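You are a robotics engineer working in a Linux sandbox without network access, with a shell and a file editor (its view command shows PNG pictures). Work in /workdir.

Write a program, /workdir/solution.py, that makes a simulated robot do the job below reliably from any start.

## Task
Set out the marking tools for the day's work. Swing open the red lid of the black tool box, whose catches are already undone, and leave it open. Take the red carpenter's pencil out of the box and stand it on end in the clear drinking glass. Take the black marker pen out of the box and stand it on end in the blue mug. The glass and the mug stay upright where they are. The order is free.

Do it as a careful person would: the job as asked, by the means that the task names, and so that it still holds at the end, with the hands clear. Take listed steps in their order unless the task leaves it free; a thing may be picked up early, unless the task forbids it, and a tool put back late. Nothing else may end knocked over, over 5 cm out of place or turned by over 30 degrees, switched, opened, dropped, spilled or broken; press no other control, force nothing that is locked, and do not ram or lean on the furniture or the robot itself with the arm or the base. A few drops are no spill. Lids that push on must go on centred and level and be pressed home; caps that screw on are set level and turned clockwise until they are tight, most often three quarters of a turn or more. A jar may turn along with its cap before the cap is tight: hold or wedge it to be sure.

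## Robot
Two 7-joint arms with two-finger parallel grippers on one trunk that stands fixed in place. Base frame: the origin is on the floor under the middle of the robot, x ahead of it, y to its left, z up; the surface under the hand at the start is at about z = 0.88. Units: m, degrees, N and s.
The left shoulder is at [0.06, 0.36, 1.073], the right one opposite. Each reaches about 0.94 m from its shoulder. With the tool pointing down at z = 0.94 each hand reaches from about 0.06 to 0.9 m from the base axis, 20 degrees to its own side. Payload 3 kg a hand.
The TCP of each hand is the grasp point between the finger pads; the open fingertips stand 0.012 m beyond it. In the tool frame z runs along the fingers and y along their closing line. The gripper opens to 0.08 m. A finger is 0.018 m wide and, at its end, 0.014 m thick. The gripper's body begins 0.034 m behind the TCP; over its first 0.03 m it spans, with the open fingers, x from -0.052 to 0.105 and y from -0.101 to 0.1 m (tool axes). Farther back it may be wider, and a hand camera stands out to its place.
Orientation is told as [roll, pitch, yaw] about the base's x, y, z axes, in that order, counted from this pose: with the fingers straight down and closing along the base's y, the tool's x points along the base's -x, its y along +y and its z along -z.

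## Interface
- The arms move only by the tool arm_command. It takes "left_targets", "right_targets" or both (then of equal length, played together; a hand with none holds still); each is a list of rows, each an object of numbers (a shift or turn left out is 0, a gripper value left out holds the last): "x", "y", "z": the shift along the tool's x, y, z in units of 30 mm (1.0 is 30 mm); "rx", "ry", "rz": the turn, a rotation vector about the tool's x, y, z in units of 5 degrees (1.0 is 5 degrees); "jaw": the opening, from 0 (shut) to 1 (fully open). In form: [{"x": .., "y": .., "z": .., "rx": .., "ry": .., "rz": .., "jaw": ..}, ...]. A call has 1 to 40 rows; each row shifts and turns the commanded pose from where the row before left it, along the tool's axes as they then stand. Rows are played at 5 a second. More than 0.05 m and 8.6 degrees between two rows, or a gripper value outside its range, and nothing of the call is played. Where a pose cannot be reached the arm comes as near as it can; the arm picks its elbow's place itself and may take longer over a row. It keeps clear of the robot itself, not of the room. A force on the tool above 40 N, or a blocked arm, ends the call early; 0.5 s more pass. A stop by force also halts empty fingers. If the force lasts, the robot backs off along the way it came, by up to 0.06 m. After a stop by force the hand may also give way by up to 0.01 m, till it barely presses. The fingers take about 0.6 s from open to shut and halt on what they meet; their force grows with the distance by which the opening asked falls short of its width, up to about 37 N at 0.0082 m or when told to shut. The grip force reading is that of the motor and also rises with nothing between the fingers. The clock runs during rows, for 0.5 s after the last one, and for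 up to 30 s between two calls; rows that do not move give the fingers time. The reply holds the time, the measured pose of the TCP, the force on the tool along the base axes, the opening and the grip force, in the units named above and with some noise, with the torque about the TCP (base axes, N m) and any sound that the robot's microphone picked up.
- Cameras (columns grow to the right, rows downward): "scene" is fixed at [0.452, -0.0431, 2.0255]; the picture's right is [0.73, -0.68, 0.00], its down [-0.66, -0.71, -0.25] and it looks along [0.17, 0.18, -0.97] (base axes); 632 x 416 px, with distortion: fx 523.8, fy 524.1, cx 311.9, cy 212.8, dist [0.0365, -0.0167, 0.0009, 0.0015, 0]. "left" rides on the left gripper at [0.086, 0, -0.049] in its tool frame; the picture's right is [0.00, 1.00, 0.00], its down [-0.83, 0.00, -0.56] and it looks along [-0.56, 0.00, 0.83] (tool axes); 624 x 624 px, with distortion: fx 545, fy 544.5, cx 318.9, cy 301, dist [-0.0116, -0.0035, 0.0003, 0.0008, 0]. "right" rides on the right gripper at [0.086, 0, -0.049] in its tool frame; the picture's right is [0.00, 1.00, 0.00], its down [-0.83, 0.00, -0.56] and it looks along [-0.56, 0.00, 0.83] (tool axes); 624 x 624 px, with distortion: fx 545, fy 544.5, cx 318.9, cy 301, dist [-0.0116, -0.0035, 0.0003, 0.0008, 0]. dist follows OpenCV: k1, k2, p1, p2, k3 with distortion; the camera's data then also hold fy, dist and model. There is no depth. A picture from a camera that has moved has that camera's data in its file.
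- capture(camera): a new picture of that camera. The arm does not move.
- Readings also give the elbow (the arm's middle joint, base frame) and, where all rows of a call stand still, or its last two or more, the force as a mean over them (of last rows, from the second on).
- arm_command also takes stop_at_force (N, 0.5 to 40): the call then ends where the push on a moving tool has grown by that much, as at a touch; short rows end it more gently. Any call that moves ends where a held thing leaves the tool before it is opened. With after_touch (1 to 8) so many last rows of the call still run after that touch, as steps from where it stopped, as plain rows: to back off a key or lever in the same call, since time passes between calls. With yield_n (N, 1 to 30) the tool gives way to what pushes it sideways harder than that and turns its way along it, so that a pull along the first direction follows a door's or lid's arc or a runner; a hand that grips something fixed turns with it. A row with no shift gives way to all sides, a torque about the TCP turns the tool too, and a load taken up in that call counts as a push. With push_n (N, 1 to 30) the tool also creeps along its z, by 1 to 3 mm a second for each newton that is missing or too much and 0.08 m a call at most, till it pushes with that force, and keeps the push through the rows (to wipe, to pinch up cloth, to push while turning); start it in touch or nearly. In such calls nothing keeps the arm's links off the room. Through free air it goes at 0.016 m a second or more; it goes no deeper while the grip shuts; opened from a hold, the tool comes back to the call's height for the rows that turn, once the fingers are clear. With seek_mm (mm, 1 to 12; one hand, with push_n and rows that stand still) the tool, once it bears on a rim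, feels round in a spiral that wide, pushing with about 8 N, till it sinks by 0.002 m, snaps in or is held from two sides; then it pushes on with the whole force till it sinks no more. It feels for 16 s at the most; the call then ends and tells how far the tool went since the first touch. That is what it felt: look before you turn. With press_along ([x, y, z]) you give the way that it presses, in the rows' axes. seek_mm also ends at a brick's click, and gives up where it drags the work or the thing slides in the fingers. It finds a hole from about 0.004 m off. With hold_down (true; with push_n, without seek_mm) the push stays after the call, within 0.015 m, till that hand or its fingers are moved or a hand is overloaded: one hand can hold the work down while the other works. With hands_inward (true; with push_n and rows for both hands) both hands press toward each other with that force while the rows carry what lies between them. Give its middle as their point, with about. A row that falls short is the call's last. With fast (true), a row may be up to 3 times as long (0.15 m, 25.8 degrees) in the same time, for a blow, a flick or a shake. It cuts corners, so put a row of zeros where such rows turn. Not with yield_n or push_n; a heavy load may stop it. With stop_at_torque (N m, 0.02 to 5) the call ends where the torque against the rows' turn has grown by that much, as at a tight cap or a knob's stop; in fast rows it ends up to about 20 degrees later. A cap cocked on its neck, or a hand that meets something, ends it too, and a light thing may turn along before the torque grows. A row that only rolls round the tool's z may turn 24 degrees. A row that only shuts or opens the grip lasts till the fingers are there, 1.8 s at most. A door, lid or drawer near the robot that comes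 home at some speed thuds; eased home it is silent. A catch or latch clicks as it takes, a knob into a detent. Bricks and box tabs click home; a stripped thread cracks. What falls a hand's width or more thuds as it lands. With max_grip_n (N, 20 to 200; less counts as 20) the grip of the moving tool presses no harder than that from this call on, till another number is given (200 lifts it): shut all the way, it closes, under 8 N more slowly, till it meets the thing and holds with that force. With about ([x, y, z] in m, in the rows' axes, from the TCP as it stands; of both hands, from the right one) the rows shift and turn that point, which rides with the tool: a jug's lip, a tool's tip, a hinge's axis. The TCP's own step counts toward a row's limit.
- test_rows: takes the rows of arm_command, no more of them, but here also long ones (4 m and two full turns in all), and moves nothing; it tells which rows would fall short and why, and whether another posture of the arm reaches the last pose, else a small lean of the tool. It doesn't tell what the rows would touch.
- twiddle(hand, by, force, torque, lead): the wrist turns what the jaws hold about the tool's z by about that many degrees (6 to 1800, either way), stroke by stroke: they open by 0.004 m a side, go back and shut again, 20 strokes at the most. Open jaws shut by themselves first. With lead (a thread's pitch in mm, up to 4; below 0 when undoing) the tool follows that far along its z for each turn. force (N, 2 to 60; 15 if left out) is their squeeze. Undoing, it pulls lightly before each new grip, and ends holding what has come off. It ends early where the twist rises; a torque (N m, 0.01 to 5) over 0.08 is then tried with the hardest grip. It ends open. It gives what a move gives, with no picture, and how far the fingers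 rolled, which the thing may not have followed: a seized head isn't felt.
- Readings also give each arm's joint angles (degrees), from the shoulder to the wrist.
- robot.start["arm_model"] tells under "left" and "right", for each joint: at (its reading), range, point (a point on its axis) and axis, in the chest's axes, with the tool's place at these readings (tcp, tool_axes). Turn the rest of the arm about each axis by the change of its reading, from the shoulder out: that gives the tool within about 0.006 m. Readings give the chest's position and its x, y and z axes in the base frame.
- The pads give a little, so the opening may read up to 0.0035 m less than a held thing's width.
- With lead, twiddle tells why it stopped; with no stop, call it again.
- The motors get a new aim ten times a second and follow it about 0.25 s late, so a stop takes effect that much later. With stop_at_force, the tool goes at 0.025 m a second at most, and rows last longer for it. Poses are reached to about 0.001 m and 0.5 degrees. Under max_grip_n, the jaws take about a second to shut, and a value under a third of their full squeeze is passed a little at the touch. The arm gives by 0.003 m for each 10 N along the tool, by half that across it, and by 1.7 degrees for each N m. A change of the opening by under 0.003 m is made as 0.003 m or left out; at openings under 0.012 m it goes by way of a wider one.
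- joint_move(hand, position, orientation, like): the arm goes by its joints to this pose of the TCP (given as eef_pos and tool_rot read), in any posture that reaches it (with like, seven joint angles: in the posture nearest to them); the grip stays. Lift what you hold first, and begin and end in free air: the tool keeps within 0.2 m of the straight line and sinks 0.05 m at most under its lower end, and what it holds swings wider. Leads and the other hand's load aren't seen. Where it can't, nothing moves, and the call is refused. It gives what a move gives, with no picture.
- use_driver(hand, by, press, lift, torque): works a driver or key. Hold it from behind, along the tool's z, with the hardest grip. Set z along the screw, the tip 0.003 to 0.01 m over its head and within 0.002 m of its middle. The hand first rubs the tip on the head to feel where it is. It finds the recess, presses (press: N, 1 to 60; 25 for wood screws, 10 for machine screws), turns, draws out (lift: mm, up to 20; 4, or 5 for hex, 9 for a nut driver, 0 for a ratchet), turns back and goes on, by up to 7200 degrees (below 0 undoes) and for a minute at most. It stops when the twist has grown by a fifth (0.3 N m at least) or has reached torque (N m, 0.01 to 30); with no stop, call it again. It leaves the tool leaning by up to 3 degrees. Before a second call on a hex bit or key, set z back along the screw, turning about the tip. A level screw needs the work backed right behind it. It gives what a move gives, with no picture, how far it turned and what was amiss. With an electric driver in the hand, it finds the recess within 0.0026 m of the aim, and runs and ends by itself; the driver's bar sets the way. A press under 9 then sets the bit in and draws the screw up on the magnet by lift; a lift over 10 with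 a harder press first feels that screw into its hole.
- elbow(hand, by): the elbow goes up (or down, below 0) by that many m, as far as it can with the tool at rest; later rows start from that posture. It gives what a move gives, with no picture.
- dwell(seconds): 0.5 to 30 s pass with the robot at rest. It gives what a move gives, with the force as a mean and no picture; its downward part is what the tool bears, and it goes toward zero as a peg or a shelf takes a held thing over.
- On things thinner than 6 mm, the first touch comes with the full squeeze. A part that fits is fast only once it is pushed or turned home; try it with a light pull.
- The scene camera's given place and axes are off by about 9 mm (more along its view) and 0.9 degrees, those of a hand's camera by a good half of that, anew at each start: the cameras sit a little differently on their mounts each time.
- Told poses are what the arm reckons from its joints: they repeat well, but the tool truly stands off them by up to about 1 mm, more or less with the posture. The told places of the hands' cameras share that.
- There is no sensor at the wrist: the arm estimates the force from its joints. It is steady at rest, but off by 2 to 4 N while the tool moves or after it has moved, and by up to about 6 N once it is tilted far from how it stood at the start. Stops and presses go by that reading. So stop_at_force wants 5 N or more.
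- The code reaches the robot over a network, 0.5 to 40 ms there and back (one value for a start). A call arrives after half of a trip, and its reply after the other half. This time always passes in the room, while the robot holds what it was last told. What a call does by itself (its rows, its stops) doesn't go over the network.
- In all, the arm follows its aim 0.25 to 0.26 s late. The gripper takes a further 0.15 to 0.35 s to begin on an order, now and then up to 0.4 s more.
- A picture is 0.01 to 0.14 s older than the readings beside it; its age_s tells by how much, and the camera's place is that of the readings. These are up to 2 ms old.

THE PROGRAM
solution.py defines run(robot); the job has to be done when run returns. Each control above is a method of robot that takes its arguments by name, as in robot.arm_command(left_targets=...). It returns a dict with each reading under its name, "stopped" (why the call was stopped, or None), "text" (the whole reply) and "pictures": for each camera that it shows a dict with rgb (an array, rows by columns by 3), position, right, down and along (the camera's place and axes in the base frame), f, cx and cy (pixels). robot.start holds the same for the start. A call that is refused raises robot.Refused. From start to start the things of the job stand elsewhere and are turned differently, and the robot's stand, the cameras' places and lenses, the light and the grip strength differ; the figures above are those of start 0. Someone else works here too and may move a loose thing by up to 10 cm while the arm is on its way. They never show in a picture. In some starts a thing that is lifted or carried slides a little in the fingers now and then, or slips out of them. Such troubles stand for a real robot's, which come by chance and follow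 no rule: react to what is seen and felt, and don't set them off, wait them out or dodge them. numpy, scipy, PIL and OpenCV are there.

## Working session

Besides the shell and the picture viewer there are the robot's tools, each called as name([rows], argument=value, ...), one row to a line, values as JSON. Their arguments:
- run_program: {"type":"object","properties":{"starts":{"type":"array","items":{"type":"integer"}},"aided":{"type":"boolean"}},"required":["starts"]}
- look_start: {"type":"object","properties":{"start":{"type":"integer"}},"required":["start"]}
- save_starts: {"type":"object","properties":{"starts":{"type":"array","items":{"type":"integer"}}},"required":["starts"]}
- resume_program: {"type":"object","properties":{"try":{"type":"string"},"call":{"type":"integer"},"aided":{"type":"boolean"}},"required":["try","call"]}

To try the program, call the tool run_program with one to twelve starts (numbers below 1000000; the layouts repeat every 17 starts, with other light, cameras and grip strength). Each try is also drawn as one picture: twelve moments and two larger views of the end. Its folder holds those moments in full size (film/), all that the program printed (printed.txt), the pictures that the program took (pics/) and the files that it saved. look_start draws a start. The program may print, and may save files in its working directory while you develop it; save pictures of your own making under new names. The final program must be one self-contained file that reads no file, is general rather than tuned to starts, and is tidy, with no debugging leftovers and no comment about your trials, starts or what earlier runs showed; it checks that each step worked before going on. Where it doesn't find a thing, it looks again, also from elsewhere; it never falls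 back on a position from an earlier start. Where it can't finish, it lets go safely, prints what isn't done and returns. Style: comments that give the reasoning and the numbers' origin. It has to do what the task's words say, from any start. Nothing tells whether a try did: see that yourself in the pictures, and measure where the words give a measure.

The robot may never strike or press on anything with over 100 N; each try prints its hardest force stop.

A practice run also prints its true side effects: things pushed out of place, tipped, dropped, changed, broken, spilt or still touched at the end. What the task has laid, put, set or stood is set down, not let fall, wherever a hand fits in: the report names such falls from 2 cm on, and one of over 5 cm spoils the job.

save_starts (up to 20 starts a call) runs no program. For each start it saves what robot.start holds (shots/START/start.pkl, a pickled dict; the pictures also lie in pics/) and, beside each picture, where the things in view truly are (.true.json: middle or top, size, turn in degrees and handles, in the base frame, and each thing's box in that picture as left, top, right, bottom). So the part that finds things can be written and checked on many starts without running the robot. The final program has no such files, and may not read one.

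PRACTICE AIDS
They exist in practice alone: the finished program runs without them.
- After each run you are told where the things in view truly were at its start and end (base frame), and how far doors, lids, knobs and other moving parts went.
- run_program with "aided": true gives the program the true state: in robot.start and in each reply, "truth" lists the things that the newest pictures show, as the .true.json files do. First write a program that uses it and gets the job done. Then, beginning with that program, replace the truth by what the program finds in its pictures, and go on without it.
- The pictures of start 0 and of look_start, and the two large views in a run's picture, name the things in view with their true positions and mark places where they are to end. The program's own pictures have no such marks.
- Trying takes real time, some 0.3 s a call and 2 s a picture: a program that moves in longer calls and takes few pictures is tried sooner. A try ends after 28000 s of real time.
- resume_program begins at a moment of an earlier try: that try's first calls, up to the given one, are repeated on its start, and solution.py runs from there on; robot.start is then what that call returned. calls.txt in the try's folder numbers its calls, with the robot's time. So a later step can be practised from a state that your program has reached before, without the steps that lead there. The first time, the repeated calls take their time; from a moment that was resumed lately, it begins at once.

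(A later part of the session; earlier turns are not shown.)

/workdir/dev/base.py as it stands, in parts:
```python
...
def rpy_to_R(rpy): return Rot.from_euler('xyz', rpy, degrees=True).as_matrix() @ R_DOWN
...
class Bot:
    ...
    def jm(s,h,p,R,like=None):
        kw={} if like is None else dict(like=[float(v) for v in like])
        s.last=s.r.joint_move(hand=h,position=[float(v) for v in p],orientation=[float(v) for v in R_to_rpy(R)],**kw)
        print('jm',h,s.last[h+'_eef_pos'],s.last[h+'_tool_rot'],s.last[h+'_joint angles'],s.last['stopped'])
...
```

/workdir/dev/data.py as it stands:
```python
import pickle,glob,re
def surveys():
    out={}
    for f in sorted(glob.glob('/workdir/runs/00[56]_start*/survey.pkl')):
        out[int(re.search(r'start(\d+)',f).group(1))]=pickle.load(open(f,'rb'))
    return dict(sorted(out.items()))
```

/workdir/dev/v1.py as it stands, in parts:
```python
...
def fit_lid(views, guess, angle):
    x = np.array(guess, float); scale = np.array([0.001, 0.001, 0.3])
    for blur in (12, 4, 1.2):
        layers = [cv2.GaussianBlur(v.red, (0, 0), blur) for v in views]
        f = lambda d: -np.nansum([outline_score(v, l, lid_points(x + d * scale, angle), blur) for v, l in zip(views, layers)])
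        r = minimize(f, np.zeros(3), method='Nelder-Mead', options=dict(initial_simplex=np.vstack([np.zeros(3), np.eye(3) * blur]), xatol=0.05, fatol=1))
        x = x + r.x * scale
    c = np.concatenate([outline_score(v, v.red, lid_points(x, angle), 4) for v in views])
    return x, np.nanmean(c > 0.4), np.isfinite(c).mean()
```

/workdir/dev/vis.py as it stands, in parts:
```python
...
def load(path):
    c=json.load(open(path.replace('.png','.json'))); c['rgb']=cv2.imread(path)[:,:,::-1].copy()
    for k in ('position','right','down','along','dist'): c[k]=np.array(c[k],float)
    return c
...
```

View /workdir/view/a.png

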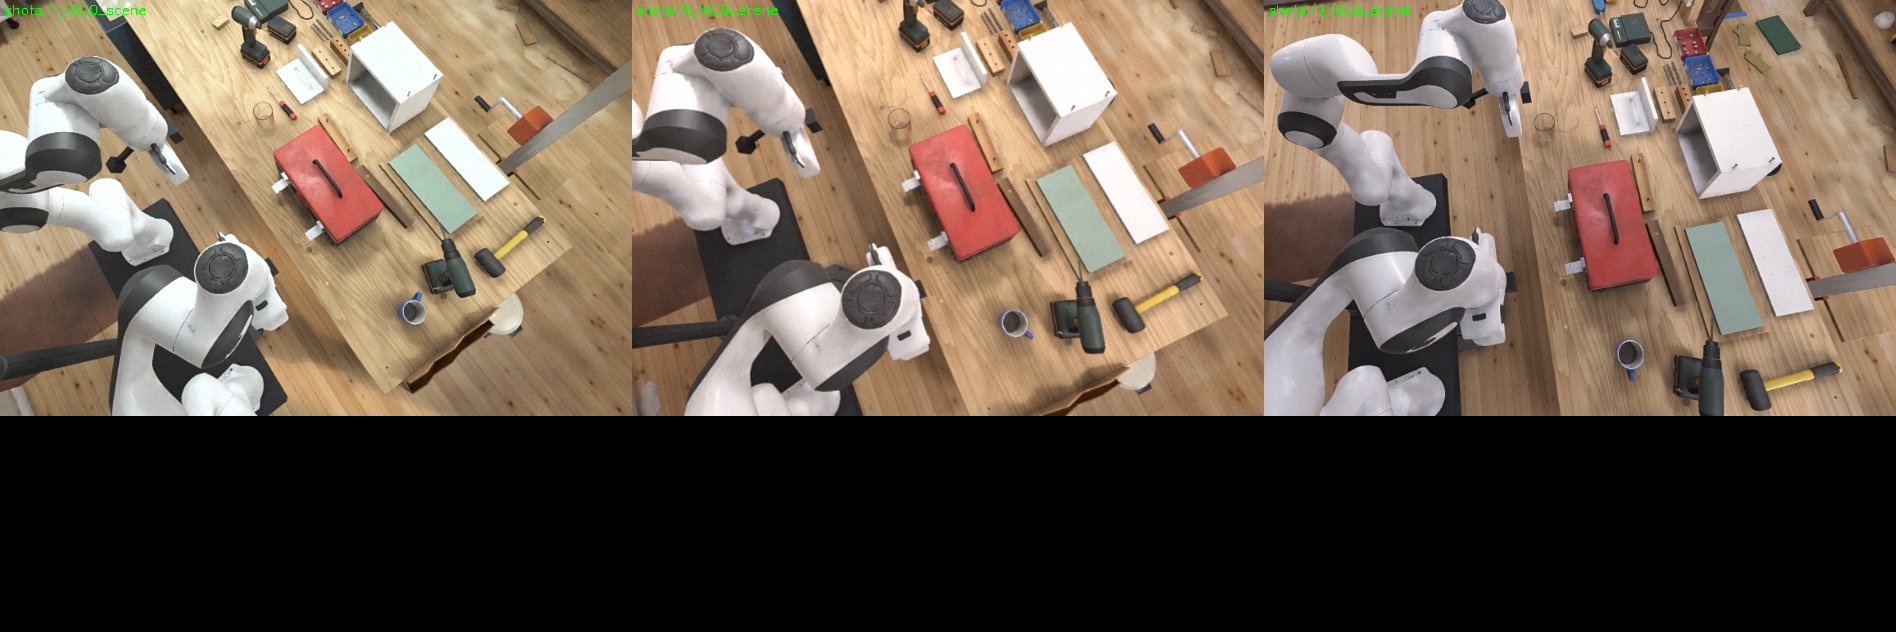

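```bash
mkdir -p /workdir/src; cd /workdir/src; cat > p1_model.py <<'E'
"""Sets out the marking tools: opens the tool box, stands the marker in the mug and the pencil in the glass."""
import itertools
from collections import namedtuple

import cv2
import numpy as np
from scipy.optimize import minimize
from scipy.spatial.transform import Rotation

# ---------------------------------------------------------------- sizes (m, degrees, N)

X, Y, UP = np.eye(3)
BENCH = 0.88

BOX_HALF = np.array([0.104, 0.2])
BOX_WALL, BOX_FLOOR, BOX_RIM = 0.005, 0.004, 0.123
HINGE = np.array([0.106, 0.0, 0.124])
LID_HEIGHT, LID_CORNER, LID_FILLET, LID_OPEN = 0.046, 0.014, 0.008, 105.0
KEEPER, KEEPER_WIDTH = np.array([-0.114, 0.112, 0.129]), 0.032

Pen = namedtuple('Pen', 'name colour length width height')
Cup = namedtuple('Cup', 'name colour radius floor rim')
MARKER = Pen('marker', 'dark', 0.12, 0.012, 0.012)
PENCIL = Pen('pencil', 'red', 0.15, 0.014, 0.008)
MUG = Cup('mug', 'blue', 0.038, BENCH + 0.008, BENCH + 0.095)
GLASS = Cup('glass', 'dark', 0.0385, BENCH + 0.013, BENCH + 0.092)

JAW_SPAN, FINGER_HALF, FINGERTIP = 0.08, 0.009, 0.012
PAD_EDGE, PAD_TIP = 0.0083, 0.0095

Pose = namedtuple('Pose', 'p R')
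Bar = namedtuple('Bar', 'centre heading')


class Failed(Exception):
    """A step didn't work; the message says what was seen or felt."""


# ---------------------------------------------------------------- geometry

def about(axis, degrees):
    return Rotation.from_rotvec(np.multiply(axis, degrees), degrees=True).as_matrix()


def level(heading):
    """The level unit vector with this heading."""
    return about(UP, heading)[:, 0]


def tool(pitch, heading=0.0, roll=0.0):
    """Tool axes with the camera toward `heading` and the fingers `pitch` below level on that side."""
    return about(UP, heading) @ about(X, roll) @ about(Y, pitch - 90) @ np.diag([1.0, -1.0, -1.0])


def span(half, step):
    n = round(half / step)
    return np.arange(-n, n + 1) * step


class Box:
    """The tool box's place. Its frame lies on the bench under its middle, x from the catches to the hinge."""

    def __init__(self, x, y, yaw):
        self.place = np.array([x, y, yaw])
        self.origin, self.yaw, self.axes = np.array([x, y, BENCH]), yaw, about(UP, yaw)

    def world(self, points):
        return np.asarray(points) @ self.axes.T + self.origin

    def local(self, points):
        return (points - self.origin) @ self.axes

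    def on_lid(self, points, angle):
        """Where points of the shut lid are once it has swung by this angle."""
        return self.world((np.asarray(points) - HINGE) @ about(Y, angle).T + HINGE)


def rounded_outline(inset, height):
    """Points round the box's plan, whose corners are rounded."""
    rays = np.array([level(a)[:2] for a in np.arange(7.5, 360, 15)])
    plan = np.sign(rays) * (BOX_HALF - LID_CORNER) + rays * (LID_CORNER - inset)
    return np.column_stack([plan, np.full(len(plan), height)])


LID_SHAPE = np.vstack([rounded_outline(0, HINGE[2])] + [
    rounded_outline(LID_FILLET * (1 - np.cos(a)), HINGE[2] + LID_HEIGHT - LID_FILLET * (1 - np.sin(a)))
    for a in np.radians([0, 30, 60, 90])])
BODY_SHAPE = np.vstack([rounded_outline(0, 0), rounded_outline(0, BOX_RIM)])


E
cat > p2_vision.py <<'E'
# ---------------------------------------------------------------- seeing

class View:
    """A picture, read at points of the room."""

    def __init__(self, picture, shift=0.0):
        self.picture = picture
        self.origin = picture['position'] + shift
        self.axes = np.column_stack([picture[k] for k in ('right', 'down', 'along')])
        r, g, b = cv2.split(cv2.GaussianBlur(picture['rgb'].astype(np.float32), (0, 0), 0.7))
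        self.layers = {
            'red': np.clip(np.minimum(r - g, r - 2 * g + b) / (r + 20) / 0.4, 0, 1),
            'blue': np.clip((b - r) / (b + 20), 0, 1),
            'dark': -np.log(r + 10),
            'white': np.log(b + 10)}

    def hide(self, points):
        """Marks what lies behind these points' hull as unseen."""
        hull = cv2.convexHull(self.pixels(points).astype(np.int32))
        for layer in self.layers.values():
            cv2.fillConvexPoly(layer, hull, np.nan)

    def pixels(self, points):
        p = self.picture
        q = (points - self.origin) @ self.axes
        depth = np.maximum(q[..., 2], 1e-3)
        x, y = (np.clip(q[..., i] / depth, -1.2, 1.2) for i in (0, 1))
        k1, k2, p1, p2, k3 = p.get('dist', np.zeros(5))
        s = x * x + y * y
        k = 1 + s * (k1 + s * (k2 + s * k3))
        u = p['cx'] + p['f'] * (x * k + 2 * p1 * x * y + p2 * (s + 2 * x * x))
        v = p['cy'] + p.get('fy', p['f']) * (y * k + 2 * p2 * x * y + p1 * (s + 2 * y * y))
        return np.stack([u, v], -1).astype(np.float32)

    def read(self, colour, points):
        return sample(self.layers[colour], self.pixels(points))


def sample(layer, pixels):
    """The layer's values at these pixels; NaN stands for unseen."""
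    rows = pixels.reshape(len(pixels), -1, 2).astype(np.float32)
    return cv2.remap(layer, rows, None, cv2.INTER_LINEAR, borderValue=np.nan).reshape(pixels.shape[:-1])


def grid(centre, a, b, half_a, half_b, step):
    return centre + span(half_a, step)[:, None, None] * a + span(half_b, step)[None, :, None] * b


def best(scores):
    at = np.unravel_index(np.argmax(scores), scores.shape)
    return float(scores[at]), at


def camera_shift(picture, pose):
    """How far a hand camera sits from its told place (tool axes), and how well that fits."""
    view, step = View(picture), 0.0001
    tip = pose.p + pose.R @ [FINGER_HALF, 0, PAD_TIP]
    points = grid(tip, -pose.R[:, 2], pose.R[:, 1], 0.028, 0.03, step)
    edges = np.nan_to_num(np.gradient(cv2.GaussianBlur(view.read('white', points), (0, 0), 1.5), axis=1))
    back, aside = np.meshgrid(np.arange(-40, 101) * step, np.abs(np.arange(-110, 111)) * step, indexing='ij')
    fits = []
    for scale in np.arange(0.8, 1.25, 0.003):
        white = np.clip(back / step + 0.5, 0, 1) * np.clip((aside - PAD_EDGE * scale) / step + 0.5, 0, 1)
        pattern = np.gradient(cv2.GaussianBlur(white.astype(np.float32), (0, 0), 2.5), axis=1)
        score, (i, j) = best(cv2.matchTemplate(edges, pattern, cv2.TM_CCORR_NORMED))
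        fits.append((score, tip - (points[i + 40, j + 110] - view.origin) / scale))
    score, origin = max(fits, key=lambda fit: fit[0])
    return pose.R.T @ (origin - view.origin), score


def outline_contrast(view, layer, points, gap):
    """Inside less outside of the layer, `gap` pixels to either side, all round the points' outline."""
    hull = cv2.convexHull(view.pixels(points))[:, 0].astype(float)
    sides = np.roll(hull, -1, axis=0) - hull
    lengths = np.hypot(*sides.T)
    ends = np.cumsum(lengths)
    way = np.linspace(0, ends[-1], 400, endpoint=False)
    k = np.searchsorted(ends, way, 'right')
    along = sides[k] / lengths[k, None]
    on, out = hull[k] + along * (way - ends[k] + lengths[k])[:, None], along[:, ::-1] * [1, -1]
    return np.clip(sample(layer, on - gap * out) - sample(layer, on + gap * out), -1, 1)


def fit_box(view, box, colour, shape):
    """Moves the box till the shape's outline lies on the colour's edge, from coarse to fine."""
    layer, units = view.layers[colour], np.array([0.001, 0.001, 0.3])
    seen = np.isfinite(layer).astype(np.float32)
    for blur in (12, 4, 1.2):
        soft = cv2.GaussianBlur(np.nan_to_num(layer), (0, 0), blur) / (cv2.GaussianBlur(seen, (0, 0), blur) + 1e-6)
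        soft[seen == 0] = np.nan

        def misfit(step):
            return -np.nansum(outline_contrast(view, soft, Box(*box.place + step * units).world(shape), blur))

        simplex = np.vstack([np.zeros(3), np.eye(3) * blur])
        step = minimize(misfit, simplex[0], method='Nelder-Mead',
                        options={'initial_simplex': simplex, 'xatol': 0.05, 'fatol': 0.1}).x
        box = Box(*box.place + step * units)
    contrast = outline_contrast(view, layer, box.world(shape), 4)
    return box, np.sum(contrast > 0.3) / max(np.isfinite(contrast).sum(), 80)


def find_lid(view):
    """The box under the place that best holds a lid-sized patch of red, and the share of red there."""
    step, fits = 0.005, []
    size = tuple(round(2 * half / step) for half in BOX_HALF[::-1])
    for yaw in range(-40, 41, 5):
        points = grid(np.array([0.7, 0, BENCH + HINGE[2] + LID_HEIGHT]), level(yaw), level(yaw + 90), 0.45, 0.7, step)
        score, at = best(cv2.blur(np.nan_to_num(view.read('red', points)), size))
        fits.append((score, Box(*points[at][:2], yaw)))
    score, box = max(fits, key=lambda fit: fit[0])
    return box, score


def ring_scores(view, cup, centres):
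    """How much of the cup's rim shows round each of these points, from -1 to 1."""
    total = 0
    for angle in range(0, 360, 10):
        inside, on, outside = (view.read(cup.colour, centres + (cup.radius + d) * level(angle))
                               for d in (-0.004, 0, 0.004))
        if cup is MUG:
            ridge = (on - inside) / 0.1
        else:
            ridge = (on - np.maximum(inside, outside)) / 0.3
        total = total + np.clip(np.nan_to_num(ridge), -1, 1)
    return total / 36


def find_ring(view, cup, near, half):
    """The middle of the cup's rim within `half` of a point, and its score."""
    middle = np.array([near[0], near[1], cup.rim])
    for reach, step in ((half, 0.002), (0.003, 0.0005)):
        centres = grid(middle, X, Y, reach, reach, step)
        score, at = best(cv2.GaussianBlur(ring_scores(view, cup, centres), (0, 0), 0.001 / step))
        middle = centres[at]
    return middle, float(ring_scores(view, cup, middle[None])[0])


def bar_scores(view, pen, points, step):
    """How well a pen that lies along the grid's first axis shows round each point, 1 at best."""
    image = cv2.blur(view.read(pen.colour, points), (1, 5))
    inner, outer = round((pen.width / 2 - 0.0015) / step), round((pen.width / 2 + 0.0025) / step)
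    edges = sum(np.clip(np.nan_to_num(np.roll(image, s * inner, 1) - np.roll(image, s * outer, 1)) / 0.3, -0.5, 1)
                for s in (1, -1)) / 2
    edges[:, :outer] = edges[:, -outer:] = 0
    body, beyond = (cv2.blur(edges, (1, round(length / step) | 1), borderType=cv2.BORDER_CONSTANT)
                    for length in (pen.length, 0.02))
    away = round((pen.length / 2 + 0.012) / step)
    return body - 0.7 * np.clip(np.maximum(np.roll(beyond, away, 0), np.roll(beyond, -away, 0)), 0, 1)


def find_bar(view, pen, near, half, allowed):
    """The lying pen whose middle is within `half` of a point and where `allowed` says yes, and its score."""
    def search(centre, headings, reach, step):
        fits = []
        for heading in headings:
            points = grid(centre, level(heading), level(heading + 90), reach + pen.length / 2 + 0.025, reach + 0.01, step)
            scores = cv2.GaussianBlur(bar_scores(view, pen, points, step), (0, 0), 0.0007 / step)
            score, at = best(np.where(allowed(points) & (np.linalg.norm(points - centre, axis=-1) < reach), scores, -1))
            fits.append((score, Bar(points[at], heading)))
        return max(fits, key=lambda fit: fit[0])

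    _, bar = search(near, np.arange(-90, 90, 2.0), half, 0.0014)
    score, bar = search(bar.centre, bar.heading + span(2, 0.25), 0.008, 0.0005)
    return bar, score


E
cd ../dev; cat > lib.py <<'E'
import sys,types,glob,pickle,time,numpy as np,cv2
src=''.join(open(f).read() for f in sorted(glob.glob('/workdir/src/p*.py')))
sol=types.ModuleType('sol'); sys.modules['sol']=sol; exec(compile(src,'sol','exec'),sol.__dict__)
from sol import *
from data import surveys
from base import rpy_to_R
np.set_printoptions(precision=1,suppress=True,linewidth=220)
def tr(e,n):
    for t in e['truth']:
        if t['name']==n: return t
def cuptruth(e,cup):
    t=tr(e,'mug' if cup is MUG else 'tumbler')
    if t is None: return None
    c=np.array([*t['centre'][:2],cup.rim])
    return c-0.019*level(t['yaw']) if cup is MUG else c
E
cat > t8.py <<'E'
from lib import *
S=surveys(); sh={}
def pose(e): h=e['cam']; return Pose(np.array(e['state'][h+'_eef_pos']),rpy_to_R(e['state'][h+'_tool_rot']))
def view(k,e):
    if e['cam']=='scene': return View(e['pic'])
    return View(e['pic'],pose(e).R@sh[k,e['cam']])
for k,s in S.items():
    for e in s['log']:
        if e['tag']=='side': sh[k,e['cam']],sc=camera_shift(e['pic'],pose(e))
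    H=np.array(tr(s['start'],'tool box lid')['pivot']); B=np.array([H[0]-0.106,H[1],0]); out=[]
    for e in s['log']:
        v=view(k,e); t=time.time()
        if e['tag']=='closed':
            b,sc=find_lid(v); out.append(f'coarse {(b.place-B)*[1e3,1e3,1]} {sc:.2f}')
            b,sc=fit_box(v,b,'red',LID_SHAPE); out.append(f'scene {(b.place-B)*[1e3,1e3,1]} {sc:.2f}')
        if e['tag']=='front':
            b,sc=fit_box(v,b,'red',LID_SHAPE); out.append(f'front {(b.place-B)*[1e3,1e3,1]} {sc:.2f}')
    for e in s['log']:
        v=view(k,e)
        if e['tag']=='side':
            c,sc=fit_box(v,b,'red',LID_SHAPE); out.append(f'side {(c.place-B)*[1e3,1e3,1]} {sc:.2f}')
    print(k,*out)
    out=[]
    for e in s['log']:
        v=view(k,e); t=time.time()
        if e['tag'] in('side','side2'):
            for cup in (GLASS,MUG):
                c,sc=find_ring(v,cup,v.origin,0.3); T=cuptruth(e,cup)
                out.append(f'{cup.name} {(c-T)[:2]*1e3} {sc:.2f}' if (cup is GLASS)==(e['cam']=='left') and T is not None else f'({sc:.2f})')
    print('   ',*out,round(time.time()-t,1)); out=[]
    for e in s['log']:
        v=view(k,e); t=time.time()
        if e['tag'] in('inside','inside2'):
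            for pen,n in ((MARKER,'marker pen'),(PENCIL,'carpenter pencil')):
                bar,sc=find_bar(v,pen,np.array([B[0],B[1],0.884+pen.height/2]),0.2,lambda p:(np.abs(p[...,:2]-B[:2])<BOX_HALF).all(-1)); T=tr(e,n)
                out.append(f'{pen.name} {(bar.centre-T["centre"])[:2]*1e3} {bar.heading:.1f} {sc:.2f}')
    print('   ',*out,round(time.time()-t,1))
E
python3 t8.py
```

```text
0 coarse [ 0. 20.  0.] 0.96 scene [ 3.  17.3 -0.4] 0.94 front [-0.3 30.   0.1] 0.65 side [-0.2  1.   0.2] 0.90 side [-0.3 30.   0.1] 0.00
    glass [-0.6 -0.5] 0.83 (0.10) (0.20) mug [-1.3 -1.8] 0.50 glass [-0.9  0. ] 0.90 (0.08) (0.26) mug [-0.9 -2.2] 0.51 0.0
    marker [-16.5 148. ] -92.0 0.00 pencil [-21.5 250. ] -92.0 0.00 marker [-16.5 148. ] -92.0 0.00 pencil [-21.5 250. ] -92.0 0.00 marker [-16.5 148. ] -92.0 0.00 pencil [-21.5 250. ] -92.0 0.00 3.8
1 coarse [5. 0. 0.] 0.95 scene [ 9.6 -7.9  1.6] 1.00 front [5.2 2.3 1.8] 0.60 side [1.2 1.7 0.3] 0.93 side [-1.1 -1.4 -0.4] 1.00
    glass [0.8 1.9] 1.00 (0.12) (0.16) mug [-3.6 -0.1] 0.68 glass [1.1 1.1] 0.83 (0.14) (0.24) mug [-2.9 -1.6] 0.66 0.0
    marker [-15.5 152. ] -92.0 0.00 pencil [-20.5 250. ] -92.0 0.00 marker [-15.5 152. ] -92.0 0.00 pencil [-20.5 250. ] -92.0 0.00 marker [-15.5 152. ] -92.0 0.00 pencil [-20.5 250. ] -92.0 0.00 3.8
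2 coarse [-5.  0.  0.] 0.97 scene [-3.4 -1.6 -0.1] 1.00 front [ 3.2  0.7 -0.2] 0.69 side [ 4.1 -0.2  0.2] 0.92 side [-4.8  1.4  0.6] 1.00
    glass [ 4.3 -0.6] 0.58 (0.00) (0.14) mug [-0.1  1.5] 0.65 glass [1.9 0.5] 0.56 (0.00) (0.24) mug [-1.2  2.9] 0.58 0.0
    marker [-16.5 152. ] -92.0 0.00 pencil [-21.5 250. ] -92.0 0.00 marker [-16.5 152. ] -92.0 0.00 pencil [-21.5 250. ] -92.0 0.00 marker [-16.5 152. ] -92.0 0.00 pencil [-21.5 250. ] -92.0 0.00 3.7
3 coarse [5. 0. 0.] 0.98 scene [ 5.5 -0.   0.2] 0.94 front [1.5 1.6 1.7] 0.50 side [0.1 3.7 1. ] 1.00 side [0.8 4.6 0.1] 1.00
    glass [-2.   3.1] 0.69 (0.00) (0.21) mug [1.7 2.2] 0.54 glass [-145.5  141.1] 0.22 (0.00) (0.22) mug [1.1 0.5] 0.52 0.0
    marker [-15.5 147. ] -92.0 0.00 pencil [-20.5 250. ] -92.0 0.00 marker [-15.5 147. ] -92.0 0.00 pencil [-20.5 250. ] -92.0 0.00 marker [ -92.8 -195.2] -77.5 0.36 pencil [-20.5 250. ] -92.0 0.00 3.1
4 coarse [-15. -25.   0.] 0.98 scene [-12.2 -23.3   0.5] 0.95 front [  0.3 -14.5   0.1] 0.65 side [ 1.1 -0.1  0.2] 0.88 side [-0.5  4.6 -0.1] 0.85
    glass [ 0.3 -0.8] 0.98 (0.18) (0.13) mug [-2.3  2.5] 0.99 glass [-0.6  0.4] 0.99 (0.26) (0.18) mug [-3.3 -1.6] 0.87 0.0
    marker [-15.5 152. ] -92.0 0.00 pencil [-20.5 250. ] -92.0 0.00 marker [-15.5 152. ] -92.0 0.00 pencil [-20.5 250. ] -92.0 0.00 marker [ -86.7 -223.6] -80.0 0.44 pencil [-20.5 250. ] -92.0 0.00 3.9
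5 coarse [ 0. 10.  0.] 0.98 scene [ 0.4  7.5 -0.5] 0.94 front [-1.6  8.3  0. ] 0.55 side [0.2 2.4 0.5] 0.90 side [-0.2  5.9  0.2] 1.00
    glass [-2.1  1.5] 0.86 (0.08) (0.18) mug [2.  2.8] 0.98 glass [-1.6  1.3] 0.99 (0.07) (0.25) mug [1.3 2.2] 0.91 0.0
    marker [-16.5 148. ] -92.0 0.00 pencil [-21.5 250. ] -92.0 0.00 marker [-16.5 148. ] -92.0 0.00 pencil [-21.5 250. ] -92.0 0.00 marker [-16.5 148. ] -92.0 0.00 pencil [-21.5 250. ] -92.0 0.00 3.9
6 coarse [-10.  -5.   0.] 0.97 scene [-11.   -4.2   0.7] 0.99 front [ 1.7  0.5 -0. ] 0.60 side [3.4 2.8 0.3] 0.88 side [-2.1  0.9  0. ] 0.86
    glass [2.4 2.6] 0.91 (0.02) (0.20) mug [-2.4 -0.4] 0.67 glass [3.5 2.1] 0.95 (0.03) (0.24) mug [-3.4 -1.6] 0.62 0.0
    marker [-15.5 152. ] -92.0 0.00 pencil [-20.5 250. ] -92.0 0.00 marker [-15.5 152. ] -92.0 0.00 pencil [-20.5 250. ] -92.0 0.00 marker [-15.5 152. ] -92.0 0.00 pencil [-20.5 250. ] -92.0 0.00 3.8
7 coarse [ 10. -10.   0.] 0.92 scene [14.1 -9.2  0.4] 1.00 front [ 3.1 -0.5  1.9] 0.57 side [ 0.9 -0.2  0.5] 0.90 side [ 1.3  5.  -0.2] 1.00
    glass [-2.1 -1.2] 0.97 (0.00) (0.09) mug [-1.4  6.3] 0.54 glass [-3.1 -0.7] 0.62 (0.00) (0.18) mug [-2.   3.6] 0.55 0.0
    marker [-15.5 148. ] -92.0 0.00 pencil [-20.5 250. ] -92.0 0.00 marker [-15.5 148. ] -92.0 0.00 pencil [-20.5 250. ] -92.0 0.00 marker [-15.5 148. ] -92.0 0.00 pencil [-20.5 250. ] -92.0 0.00 3.3
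12 coarse [-0. -5.  0.] 0.99 scene [  0.  -11.1  -0.8] 0.95 front [0.1 3.3 0.2] 0.65 side [ 3.2 -1.7  0.5] 0.88 side [0.1 3.3 0.2] 0.00
    glass [ 0.4 -3.4] 1.00 (0.12) (0.21) mug [ 0.1 -2.9] 0.82 glass [-1.5 -3.7] 1.00 (0.11) (0.28) mug [ 0.5 -1.7] 0.68 0.0
    marker [-15.5 148. ] -92.0 0.00 pencil [-20.5 250. ] -92.0 0.00 marker [-15.5 148. ] -92.0 0.00 pencil [-20.5 250. ] -92.0 0.00 marker [-15.5 148. ] -92.0 0.00 pencil [-20.5 250. ] -92.0 0.00 3.7
16 coarse [-10. -10.   0.] 0.97 scene [ -7.9 -13.5   0. ] 0.95 front [  3.3 -10.7   1.8] 0.61 side [-2.3  0.1 -0.4] 0.68 side [ 3.4 -2.5  0.2] 0.97
    glass [-1.8  0.2] 0.86 (0.00) (0.16) mug [-2.3  0.2] 0.45 glass [-1.6  0.6] 0.84 (0.00) (0.24) mug [-1.9 -0.5] 0.45 0.0
    marker [-16.5 152. ] -92.0 0.00 pencil [-21.5 250. ] -92.0 0.00 marker [-16.5 152. ] -92.0 0.00 pencil [-21.5 250. ] -92.0 0.00 marker [-16.5 152. ] -92.0 0.00 pencil [-21.5 250. ] -92.0 0.00 3.5
```

```bash
cd /workdir/dev; sed -i 's/image = cv2.blur(view.read(pen.colour, points), (1, 5))/image = cv2.GaussianBlur(view.read(pen.colour, points), (1, 5), 2)/; s/np.clip((b - r) \/ (b + 20), 0, 1)/np.clip((b - r) \/ (b + 20), -0.1, 1)/' ../src/p2_vision.py; python3 t8.py | grep -v coarse
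```

```text
    glass [-0.6 -0.5] 0.83 (0.21) (0.20) mug [-0.3 -1.3] 1.00 glass [-0.9  0. ] 0.90 (0.34) (0.26) mug [ 0.6 -1.2] 0.92 0.0
    marker [-0.7  0.7] 0.0 0.96 pencil [0.6 0.3] 0.8 0.96 marker [-0.3  0.7] 0.2 0.96 pencil [0.3 0.5] 0.8 0.97 marker [-0.7 -1.1] -0.2 0.95 pencil [ 1.3 -1.3] 0.2 0.96 3.3
    glass [0.8 1.9] 1.00 (0.22) (0.16) mug [-3.1 -0.6] 1.00 glass [1.1 1.1] 0.83 (0.29) (0.24) mug [-2.4 -2.1] 0.98 0.0
    marker [0.7 1.9] 0.2 0.87 pencil [1.8 1.9] 0.0 0.97 marker [-89.6  91.1] -87.5 0.63 pencil [0.9 1. ] -0.2 0.98 marker [-3.9 -0.9] -0.2 0.86 pencil [-2.9 -0.9] -0.5 0.98 3.8
    glass [ 4.3 -0.6] 0.58 (0.21) (0.14) mug [0.9 1.5] 1.00 glass [1.9 0.5] 0.56 (0.23) (0.24) mug [0.3 2.9] 0.98 0.0
    marker [ 3.  -2.3] -0.2 0.88 pencil [ 4.  -3.2] -1.2 0.96 marker [112.2  -7.6] -84.0 0.67 pencil [3.1 0.5] -0.5 0.98 marker [ 0.2 -0.9] 0.8 0.86 pencil [ 2.2 -1.4] 0.0 0.97 3.6
    glass [-2.   3.1] 0.69 (0.21) (0.21) mug [2.7 1.2] 0.99 glass [-145.5  141.1] 0.22 (0.21) (0.22) mug [2.1 0.5] 1.00 0.0
    marker [-4.   1.6] 0.2 0.95 pencil [-1.7  2.1] 1.0 0.94 marker [-3.   0.2] 0.0 0.94 pencil [-1.9  1. ] 0.8 0.96 marker [0.7 3.9] 0.0 0.95 pencil [1.8 4.3] 0.8 0.98 3.6
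    glass [ 0.3 -0.8] 0.98 (0.22) (0.13) mug [-2.3  2.5] 1.00 glass [-0.6  0.4] 0.99 (0.30) (0.18) mug [-3.3 -1.6] 0.89 0.0
    marker [0.7 0.5] 0.2 0.79 pencil [1.2 0.3] 1.2 0.88 marker [0.7 0.5] 0.2 0.65 pencil [ 0.6 -0.1] 1.2 0.89 marker [-0.2  4.7] 0.2 0.90 pencil [0.1 3.6] 1.2 0.89 4.5
    glass [-2.1  1.5] 0.86 (0.19) (0.18) mug [2.  2.8] 0.98 glass [-1.6  1.3] 0.99 (0.24) (0.25) mug [1.3 2.2] 0.91 0.0
    marker [-3.1  1.7] 0.2 0.95 pencil [-0.6  1.5] -0.5 0.97 marker [-1.7  1.2] 0.0 0.94 pencil [-0.6  0.5] 0.0 0.97 marker [-0.3  3.5] 0.0 0.95 pencil [1.3 3.3] 0.2 0.98 3.5
    glass [2.4 2.6] 0.91 (0.22) (0.20) mug [-1.9  0.1] 1.00 glass [3.5 2.1] 0.95 (0.22) (0.24) mug [-2.9 -1.6] 0.90 0.0
    marker [3.  3.3] 0.0 0.85 pencil [4.2 2.9] -0.2 0.98 marker [-88.1  86.9] -87.2 0.62 pencil [3.2 1.5] -0.2 0.98 marker [-2.1  1. ] 0.0 0.91 pencil [-0.5  1. ] 0.8 0.96 3.4
    glass [-2.1 -1.2] 0.97 (0.20) (0.09) mug [0.1 4.8] 0.97 glass [-3.1 -0.7] 0.62 (0.19) (0.18) mug [-0.5  3.6] 0.92 0.0
    marker [-2.6 -0.7] 0.2 0.95 pencil [-0.5 -0.9] 0.0 0.96 marker [-1.2 -0.2] 0.2 0.96 pencil [-0.1 -0.4] 0.2 0.97 marker [-0.7  4. ] -0.2 0.95 pencil [0.4 3.8] -0.2 0.96 3.2
    glass [ 0.4 -3.4] 1.00 (0.22) (0.21) mug [ 0.6 -2.9] 1.00 glass [-1.5 -3.7] 1.00 (0.26) (0.28) mug [ 1.  -1.2] 0.89 0.0
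    marker [ 0.3 -3.5] 0.2 0.95 pencil [ 1.8 -2.4] 0.0 0.93 marker [ 1.2 -3.5] 0.2 0.94 pencil [ 2.3 -4.6] 0.8 0.93 marker [ 1.6 -2.1] 0.5 0.93 pencil [ 4.5 -3.2] 0.8 0.91 3.9
    glass [-1.8  0.2] 0.86 (0.19) (0.16) mug [-1.8 -0.8] 0.93 glass [-1.6  0.6] 0.84 (0.22) (0.24) mug [-0.9  0. ] 0.92 0.0
    marker [-1.7 -2.3] 0.0 0.86 pencil [-1.1 -2.8] -0.2 0.97 marker [108.2 -13.1] -83.8 0.64 pencil [-1.5 -1.8] 0.0 0.97 marker [-2.1 -0. ] 0.0 0.86 pencil [-1.5  0.5] -0.8 0.98 3.8
```

```bash
cd /workdir/dev; cat >> lib.py <<'E'
def pose(e): h=e['cam']; return Pose(np.array(e['state'][h+'_eef_pos']),rpy_to_R(e['state'][h+'_tool_rot']))
_sh=pickle.load(open('/workdir/dev/shift.pkl','rb'))
def view(k,e):
    if e['cam']=='scene': return View(e['pic'])
    return View(e['pic'],pose(e).R@_sh[k,e['cam']])
E
cat > t9.py <<'E'
from lib import *
S=surveys(); np.set_printoptions(precision=2); ims=[]
for k in (0,1,2,4,16):
    for e in S[k]['log']:
        if e['tag'] in('inside','inside2'):
            v=view(k,e); c=np.array(tr(e,'marker pen')['centre'])
            im=v.read('dark',grid(c,-X,-Y,0.04,0.012,0.001)); p=im.mean(0); print(k,e['tag'],(100*(p-p[:3].mean())).astype(int))
            im=v.read('dark',grid(c,-X,-Y,0.075,0.02,0.0003)); ims.append((np.exp(-im)*2).clip(0,255).astype(np.uint8))
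cv2.imwrite('../view/a.png',np.hstack(ims))
E
python3 t9.py
```

```text
0 inside [ -1   0   1   2   7  37  73  70  38  23  22  23  23  27  56  97 105  74  46  36  28  18  10   5   3]
0 inside2 [ -1   0   1   3   5  35  76  69  31  20  20  20  20  22  57 107 111  97  70  54  34  18   9   5   3]
0 inside [ 0  0  1  3  4  6 14 42 73 72 47 29 26 26 26 30 54 94 97 67 46 35 26 18 12]
1 inside [-1  0  1  2 12 55 40  3 -2 -2 -2 -2 16 63 73 72 68 55 46 36 22 12  6  1  0]
1 inside2 [-2  0  2  3  4 23 65 12 -1 -1 -1 -1  1 45 70 69 69 78 74 60 39 18  8  3  0]
1 inside [-1  0  1  3  5  7  9 23 46 31 10  5  5  5  8 32 67 79 79 73 62 51 40 28 17]
2 inside [ 0  0  0  1  3  5  6  6 13 51 61 15  3  3  3  4 18 60 85 87 84 72 61 51 38]
2 inside2 [-1  0  1  3  4  6 44 45  3  1  1  1  1 21 77 83 82 84 93 77 60 36 18 10  5]
2 inside [-1  0  1  2  4  5  9 27 44 25  5  1  1  1  7 32 71 88 87 76 60 49 37 25 16]
4 inside [-1  0  1  2  5 14 33 31 10  0  0  0  3 18 48 73 79 75 65 55 44 31 19 11  7]
4 inside2 [-1  0  1  3  5  9 30 37 10  2  2  2  2 15 55 78 80 83 89 81 62 40 22 12  7]
4 inside [-13  -9  23  37  -2 -16 -16 -16 -18  -7  46  69  66  63  53  41  29  14   2  -5 -10 -13 -15 -16 -16]
16 inside [ 0  0  0  2  4  5  7  9 16 43 47 15  4  4  4  5 17 54 75 76 73 62 52 43 31]
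16 inside2 [-1  0  1  3  5  7  8 10 32 56 13  4  4  4  4 13 58 74 74 75 81 74 59 40 22]
16 inside [-1  0  1  3  5  7 27 58 30  4  2  3  2  7 36 69 75 74 67 56 46 35 22 13  8]
```

View /workdir/view/a.png

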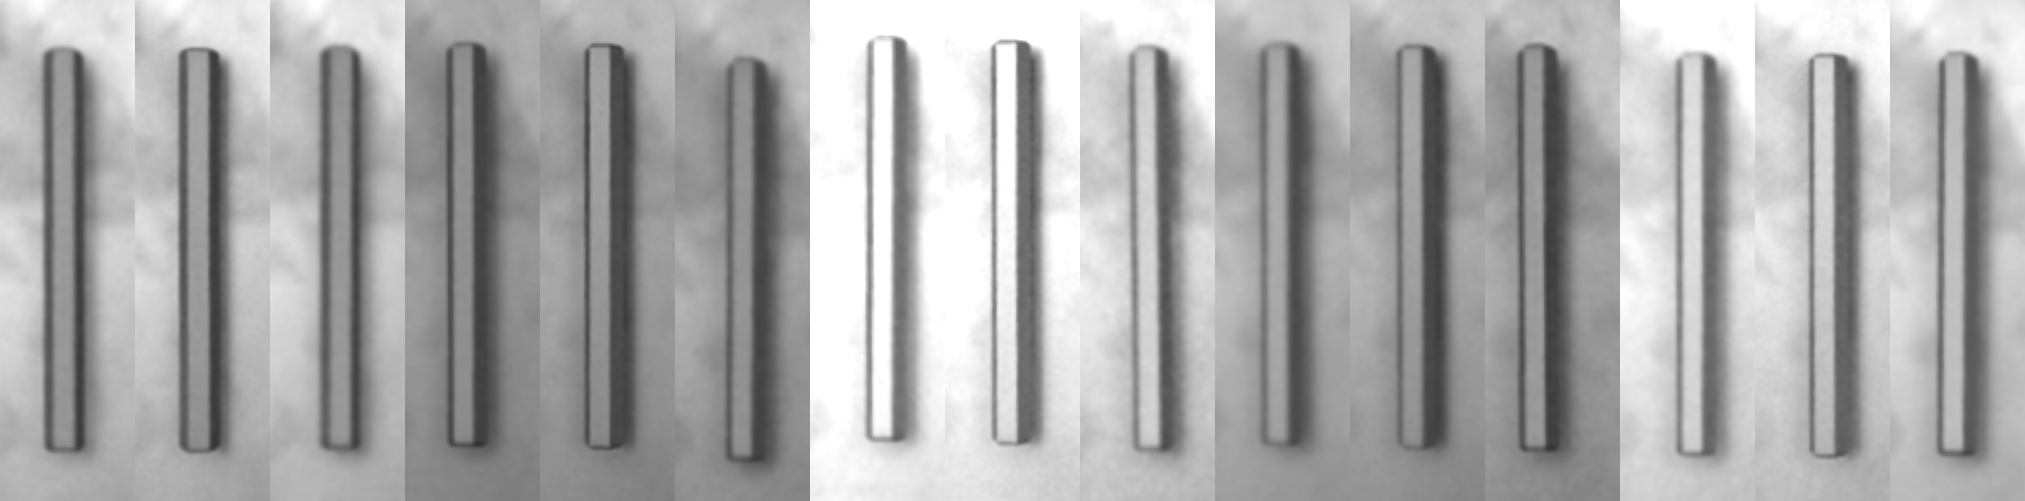

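```bash
cd /workdir/dev; python3 - <<'E'
p='/workdir/src/p2_vision.py'; s=open(p).read()
i=s.index('def bar_scores')
s=s[:i]+'''def bar_scores(image, pen, step):
    """How well a pen that lies along the image's first axis shows round each point, 1 at best."""
    image = cv2.GaussianBlur(image, (1, 5), 2)

    def beside(side, distances):
        return [np.roll(image, side * round((pen.width / 2 + d) / step), 1) for d in distances]

    edges = 0
    for side in (1, -1):
        flank = np.maximum.reduce(beside(side, (-0.002, -0.001, 0)))
        ground = np.minimum.reduce(beside(side, (0.002, 0.004, 0.007)))
        edges = edges + np.clip(np.nan_to_num(flank - ground) / 0.3, -0.5, 1) / 2
    body, beyond = (cv2.blur(edges, (1, round(length / step) | 1)) for length in (pen.length, 0.02))
    away = round((pen.length / 2 + 0.012) / step)
    return body - 0.7 * np.clip(np.maximum(np.roll(beyond, away, 0), np.roll(beyond, -away, 0)), 0, 1)


def find_bar(view, pen, box, in_box, near, reach):
    """The pen lying on the box's floor, or else on the bench, within reach of a point, and its score."""
    def search(centre, headings, reach, step):
        fits = []
        for heading in headings:
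            points = grid(centre, level(heading), level(heading + 90), reach + pen.length / 2 + 0.025, reach + 0.015, step)
            at_rim = view.origin + (points - view.origin) * (BENCH + BOX_RIM - view.origin[2]) / (centre - view.origin)[2]
            margin = -0.008 if in_box else 0.008
            image = np.where(box.covers(at_rim, margin) == in_box, view.read(pen.colour, points), np.float32('nan'))
            scores = cv2.GaussianBlur(bar_scores(image, pen, step), (0, 0), 0.001 / step)
            possible = (box.covers(points, margin) == in_box) & (np.linalg.norm(points - centre, axis=-1) < reach)
            score, at = best(np.where(possible, scores, -1))
            fits.append((score, Bar(points[at], heading)))
        return max(fits, key=lambda fit: fit[0])

    height = BENCH + BOX_FLOOR * in_box + pen.height / 2
    _, bar = search(np.array([near[0], near[1], height]), np.arange(-90, 90, 3.0), reach, 0.001)
    score, bar = search(bar.centre, bar.heading + span(3, 0.5), 0.008, 0.0005)
    return bar, score


'''
s=s.replace("return centre + span(half_a, step)[:, None, None] * a + span(half_b, step)[None, :, None] * b","return centre + span(half_a, step)[:, None, None] * a + span(half_b, step)[None, :, None] * b")
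open(p,'w').write(s)
p='/workdir/src/p1_model.py'; s=open(p).read()
s=s.replace('''    def on_lid(''','''    def covers(self, points, margin=0.0):
        """Whether points lie within the box's plan, grown by a margin."""
        q = self.local(points)
        return (np.abs(q[..., 0]) < BOX_HALF[0] + margin) & (np.abs(q[..., 1]) < BOX_HALF[1] + margin)

    def on_lid(''')
open(p,'w').write(s)
E
cat > t9.py <<'E'
from lib import *
S=surveys()
for k,s in S.items():
    H=np.array(tr(s['start'],'tool box lid')['pivot']); b=Box(H[0]-0.106,H[1],0); out=[]
    for e in s['log']:
        v=view(k,e); t=time.time()
        if e['tag'] in('inside','inside2'):
            pen,n=(MARKER,'marker pen')
            bar,sc=find_bar(v,pen,b,True,b.origin,0.2); T=tr(e,n)
            w=view(k,e); w.hide(np.array(T['centre'])+np.array([[i*.07,j*.02,0] for i in(-1,1) for j in(-1,1)]))
            out.append(f'{(bar.centre-T["centre"])[:2]*1e3} {bar.heading:.1f} {sc:.2f} ({find_bar(w,pen,b,True,b.origin,0.2)[1]:.2f})')
    print(k,*out,round(time.time()-t,1))
E
python3 t9.py
```

```text
0 [-1.  1.] -0.5 0.94 (0.79) [-0.5  1. ] 0.0 0.95 (0.55) [-0.5 -1. ] -1.0 0.93 (0.79) 5.1
1 [0.5 2. ] 0.5 0.91 (0.76) [1.  1.5] 0.0 0.91 (0.63) [-4.5 -1. ] 0.5 0.91 (0.78) 4.7
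2 [ 3.  -2.5] 0.0 0.90 (0.77) [2.  0.5] 0.5 0.92 (0.61) [-1.  -0.5] 1.0 0.89 (0.76) 4.8
3 [-4.   1.5] -0.5 0.94 (0.77) [-2.5  0.5] -0.5 0.96 (0.73) [0.5 3.5] -1.0 0.93 (0.79) 5.0
4 [0.5 1. ] 0.5 0.91 (0.72) [0.5 0.5] 0.5 0.91 (0.56) [-1.   4.5] 0.5 0.90 (0.70) 4.7
5 [-2.5  2. ] -0.5 0.94 (0.76) [-1.5  1. ] -0.5 0.95 (0.68) [-0.   3.5] -1.0 0.93 (0.78) 5.1
6 [2.5 3.5] 0.5 0.91 (0.75) [2.5 2.5] 0.0 0.92 (0.60) [-2.5  1. ] 0.5 0.90 (0.86) 5.0
7 [-2. -1.] -1.0 0.94 (0.77) [-0.5 -0. ] -0.5 0.95 (0.67) [-0.5  4. ] -1.0 0.92 (0.75) 5.1
12 [-0.  -3.5] -0.5 0.93 (0.76) [ 1.5 -3. ] 0.0 0.94 (0.70) [ 2. -2.] -1.0 0.90 (0.79) 5.0
16 [-2.5 -2.5] 0.5 0.91 (0.79) [-2.  -1.5] 0.5 0.92 (0.66) [-2.5  0.5] 0.0 0.90 (0.83) 4.7
```

```bash
cd /workdir/dev; cat > t9.py <<'E'
from lib import *
S=surveys(); ims=[]
for k in (0,2,6):
    s=S[k]
    H=np.array(tr(s['start'],'tool box lid')['pivot']); b=Box(H[0]-0.106,H[1],0); out=[]
    for e in s['log']:
        v=view(k,e); t=time.time()
        if e['tag'] in('inside','inside2'):
            pen,n=(MARKER,'marker pen'); T=tr(e,n)
            w=view(k,e); w.hide(np.array(T['centre'])+np.array([[i*.07,j*.02,0] for i in(-1,1) for j in(-1,1)]))
            bar,sc=find_bar(w,pen,b,True,b.origin,0.2)
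            im=np.nan_to_num((-w.layers['dark']-np.log(12))/(np.log(160)-np.log(12))*255).clip(0,255).astype(np.uint8); im=cv2.cvtColor(im,cv2.COLOR_GRAY2BGR)
            for q in w.pixels(bar.centre+np.outer([-.06,.06],level(bar.heading))): cv2.circle(im,tuple(q.astype(int).tolist()),4,(0,0,255),-1)
            cv2.putText(im,f'{sc:.2f}',(10,30),0,1,(0,255,0),2); ims.append(cv2.resize(im,(480,480)))
cv2.imwrite('../view/a.png',np.vstack([np.hstack(ims[i:i+3]) for i in (0,3,6)]))
E
python3 t9.py
```

```text
(no output)
```

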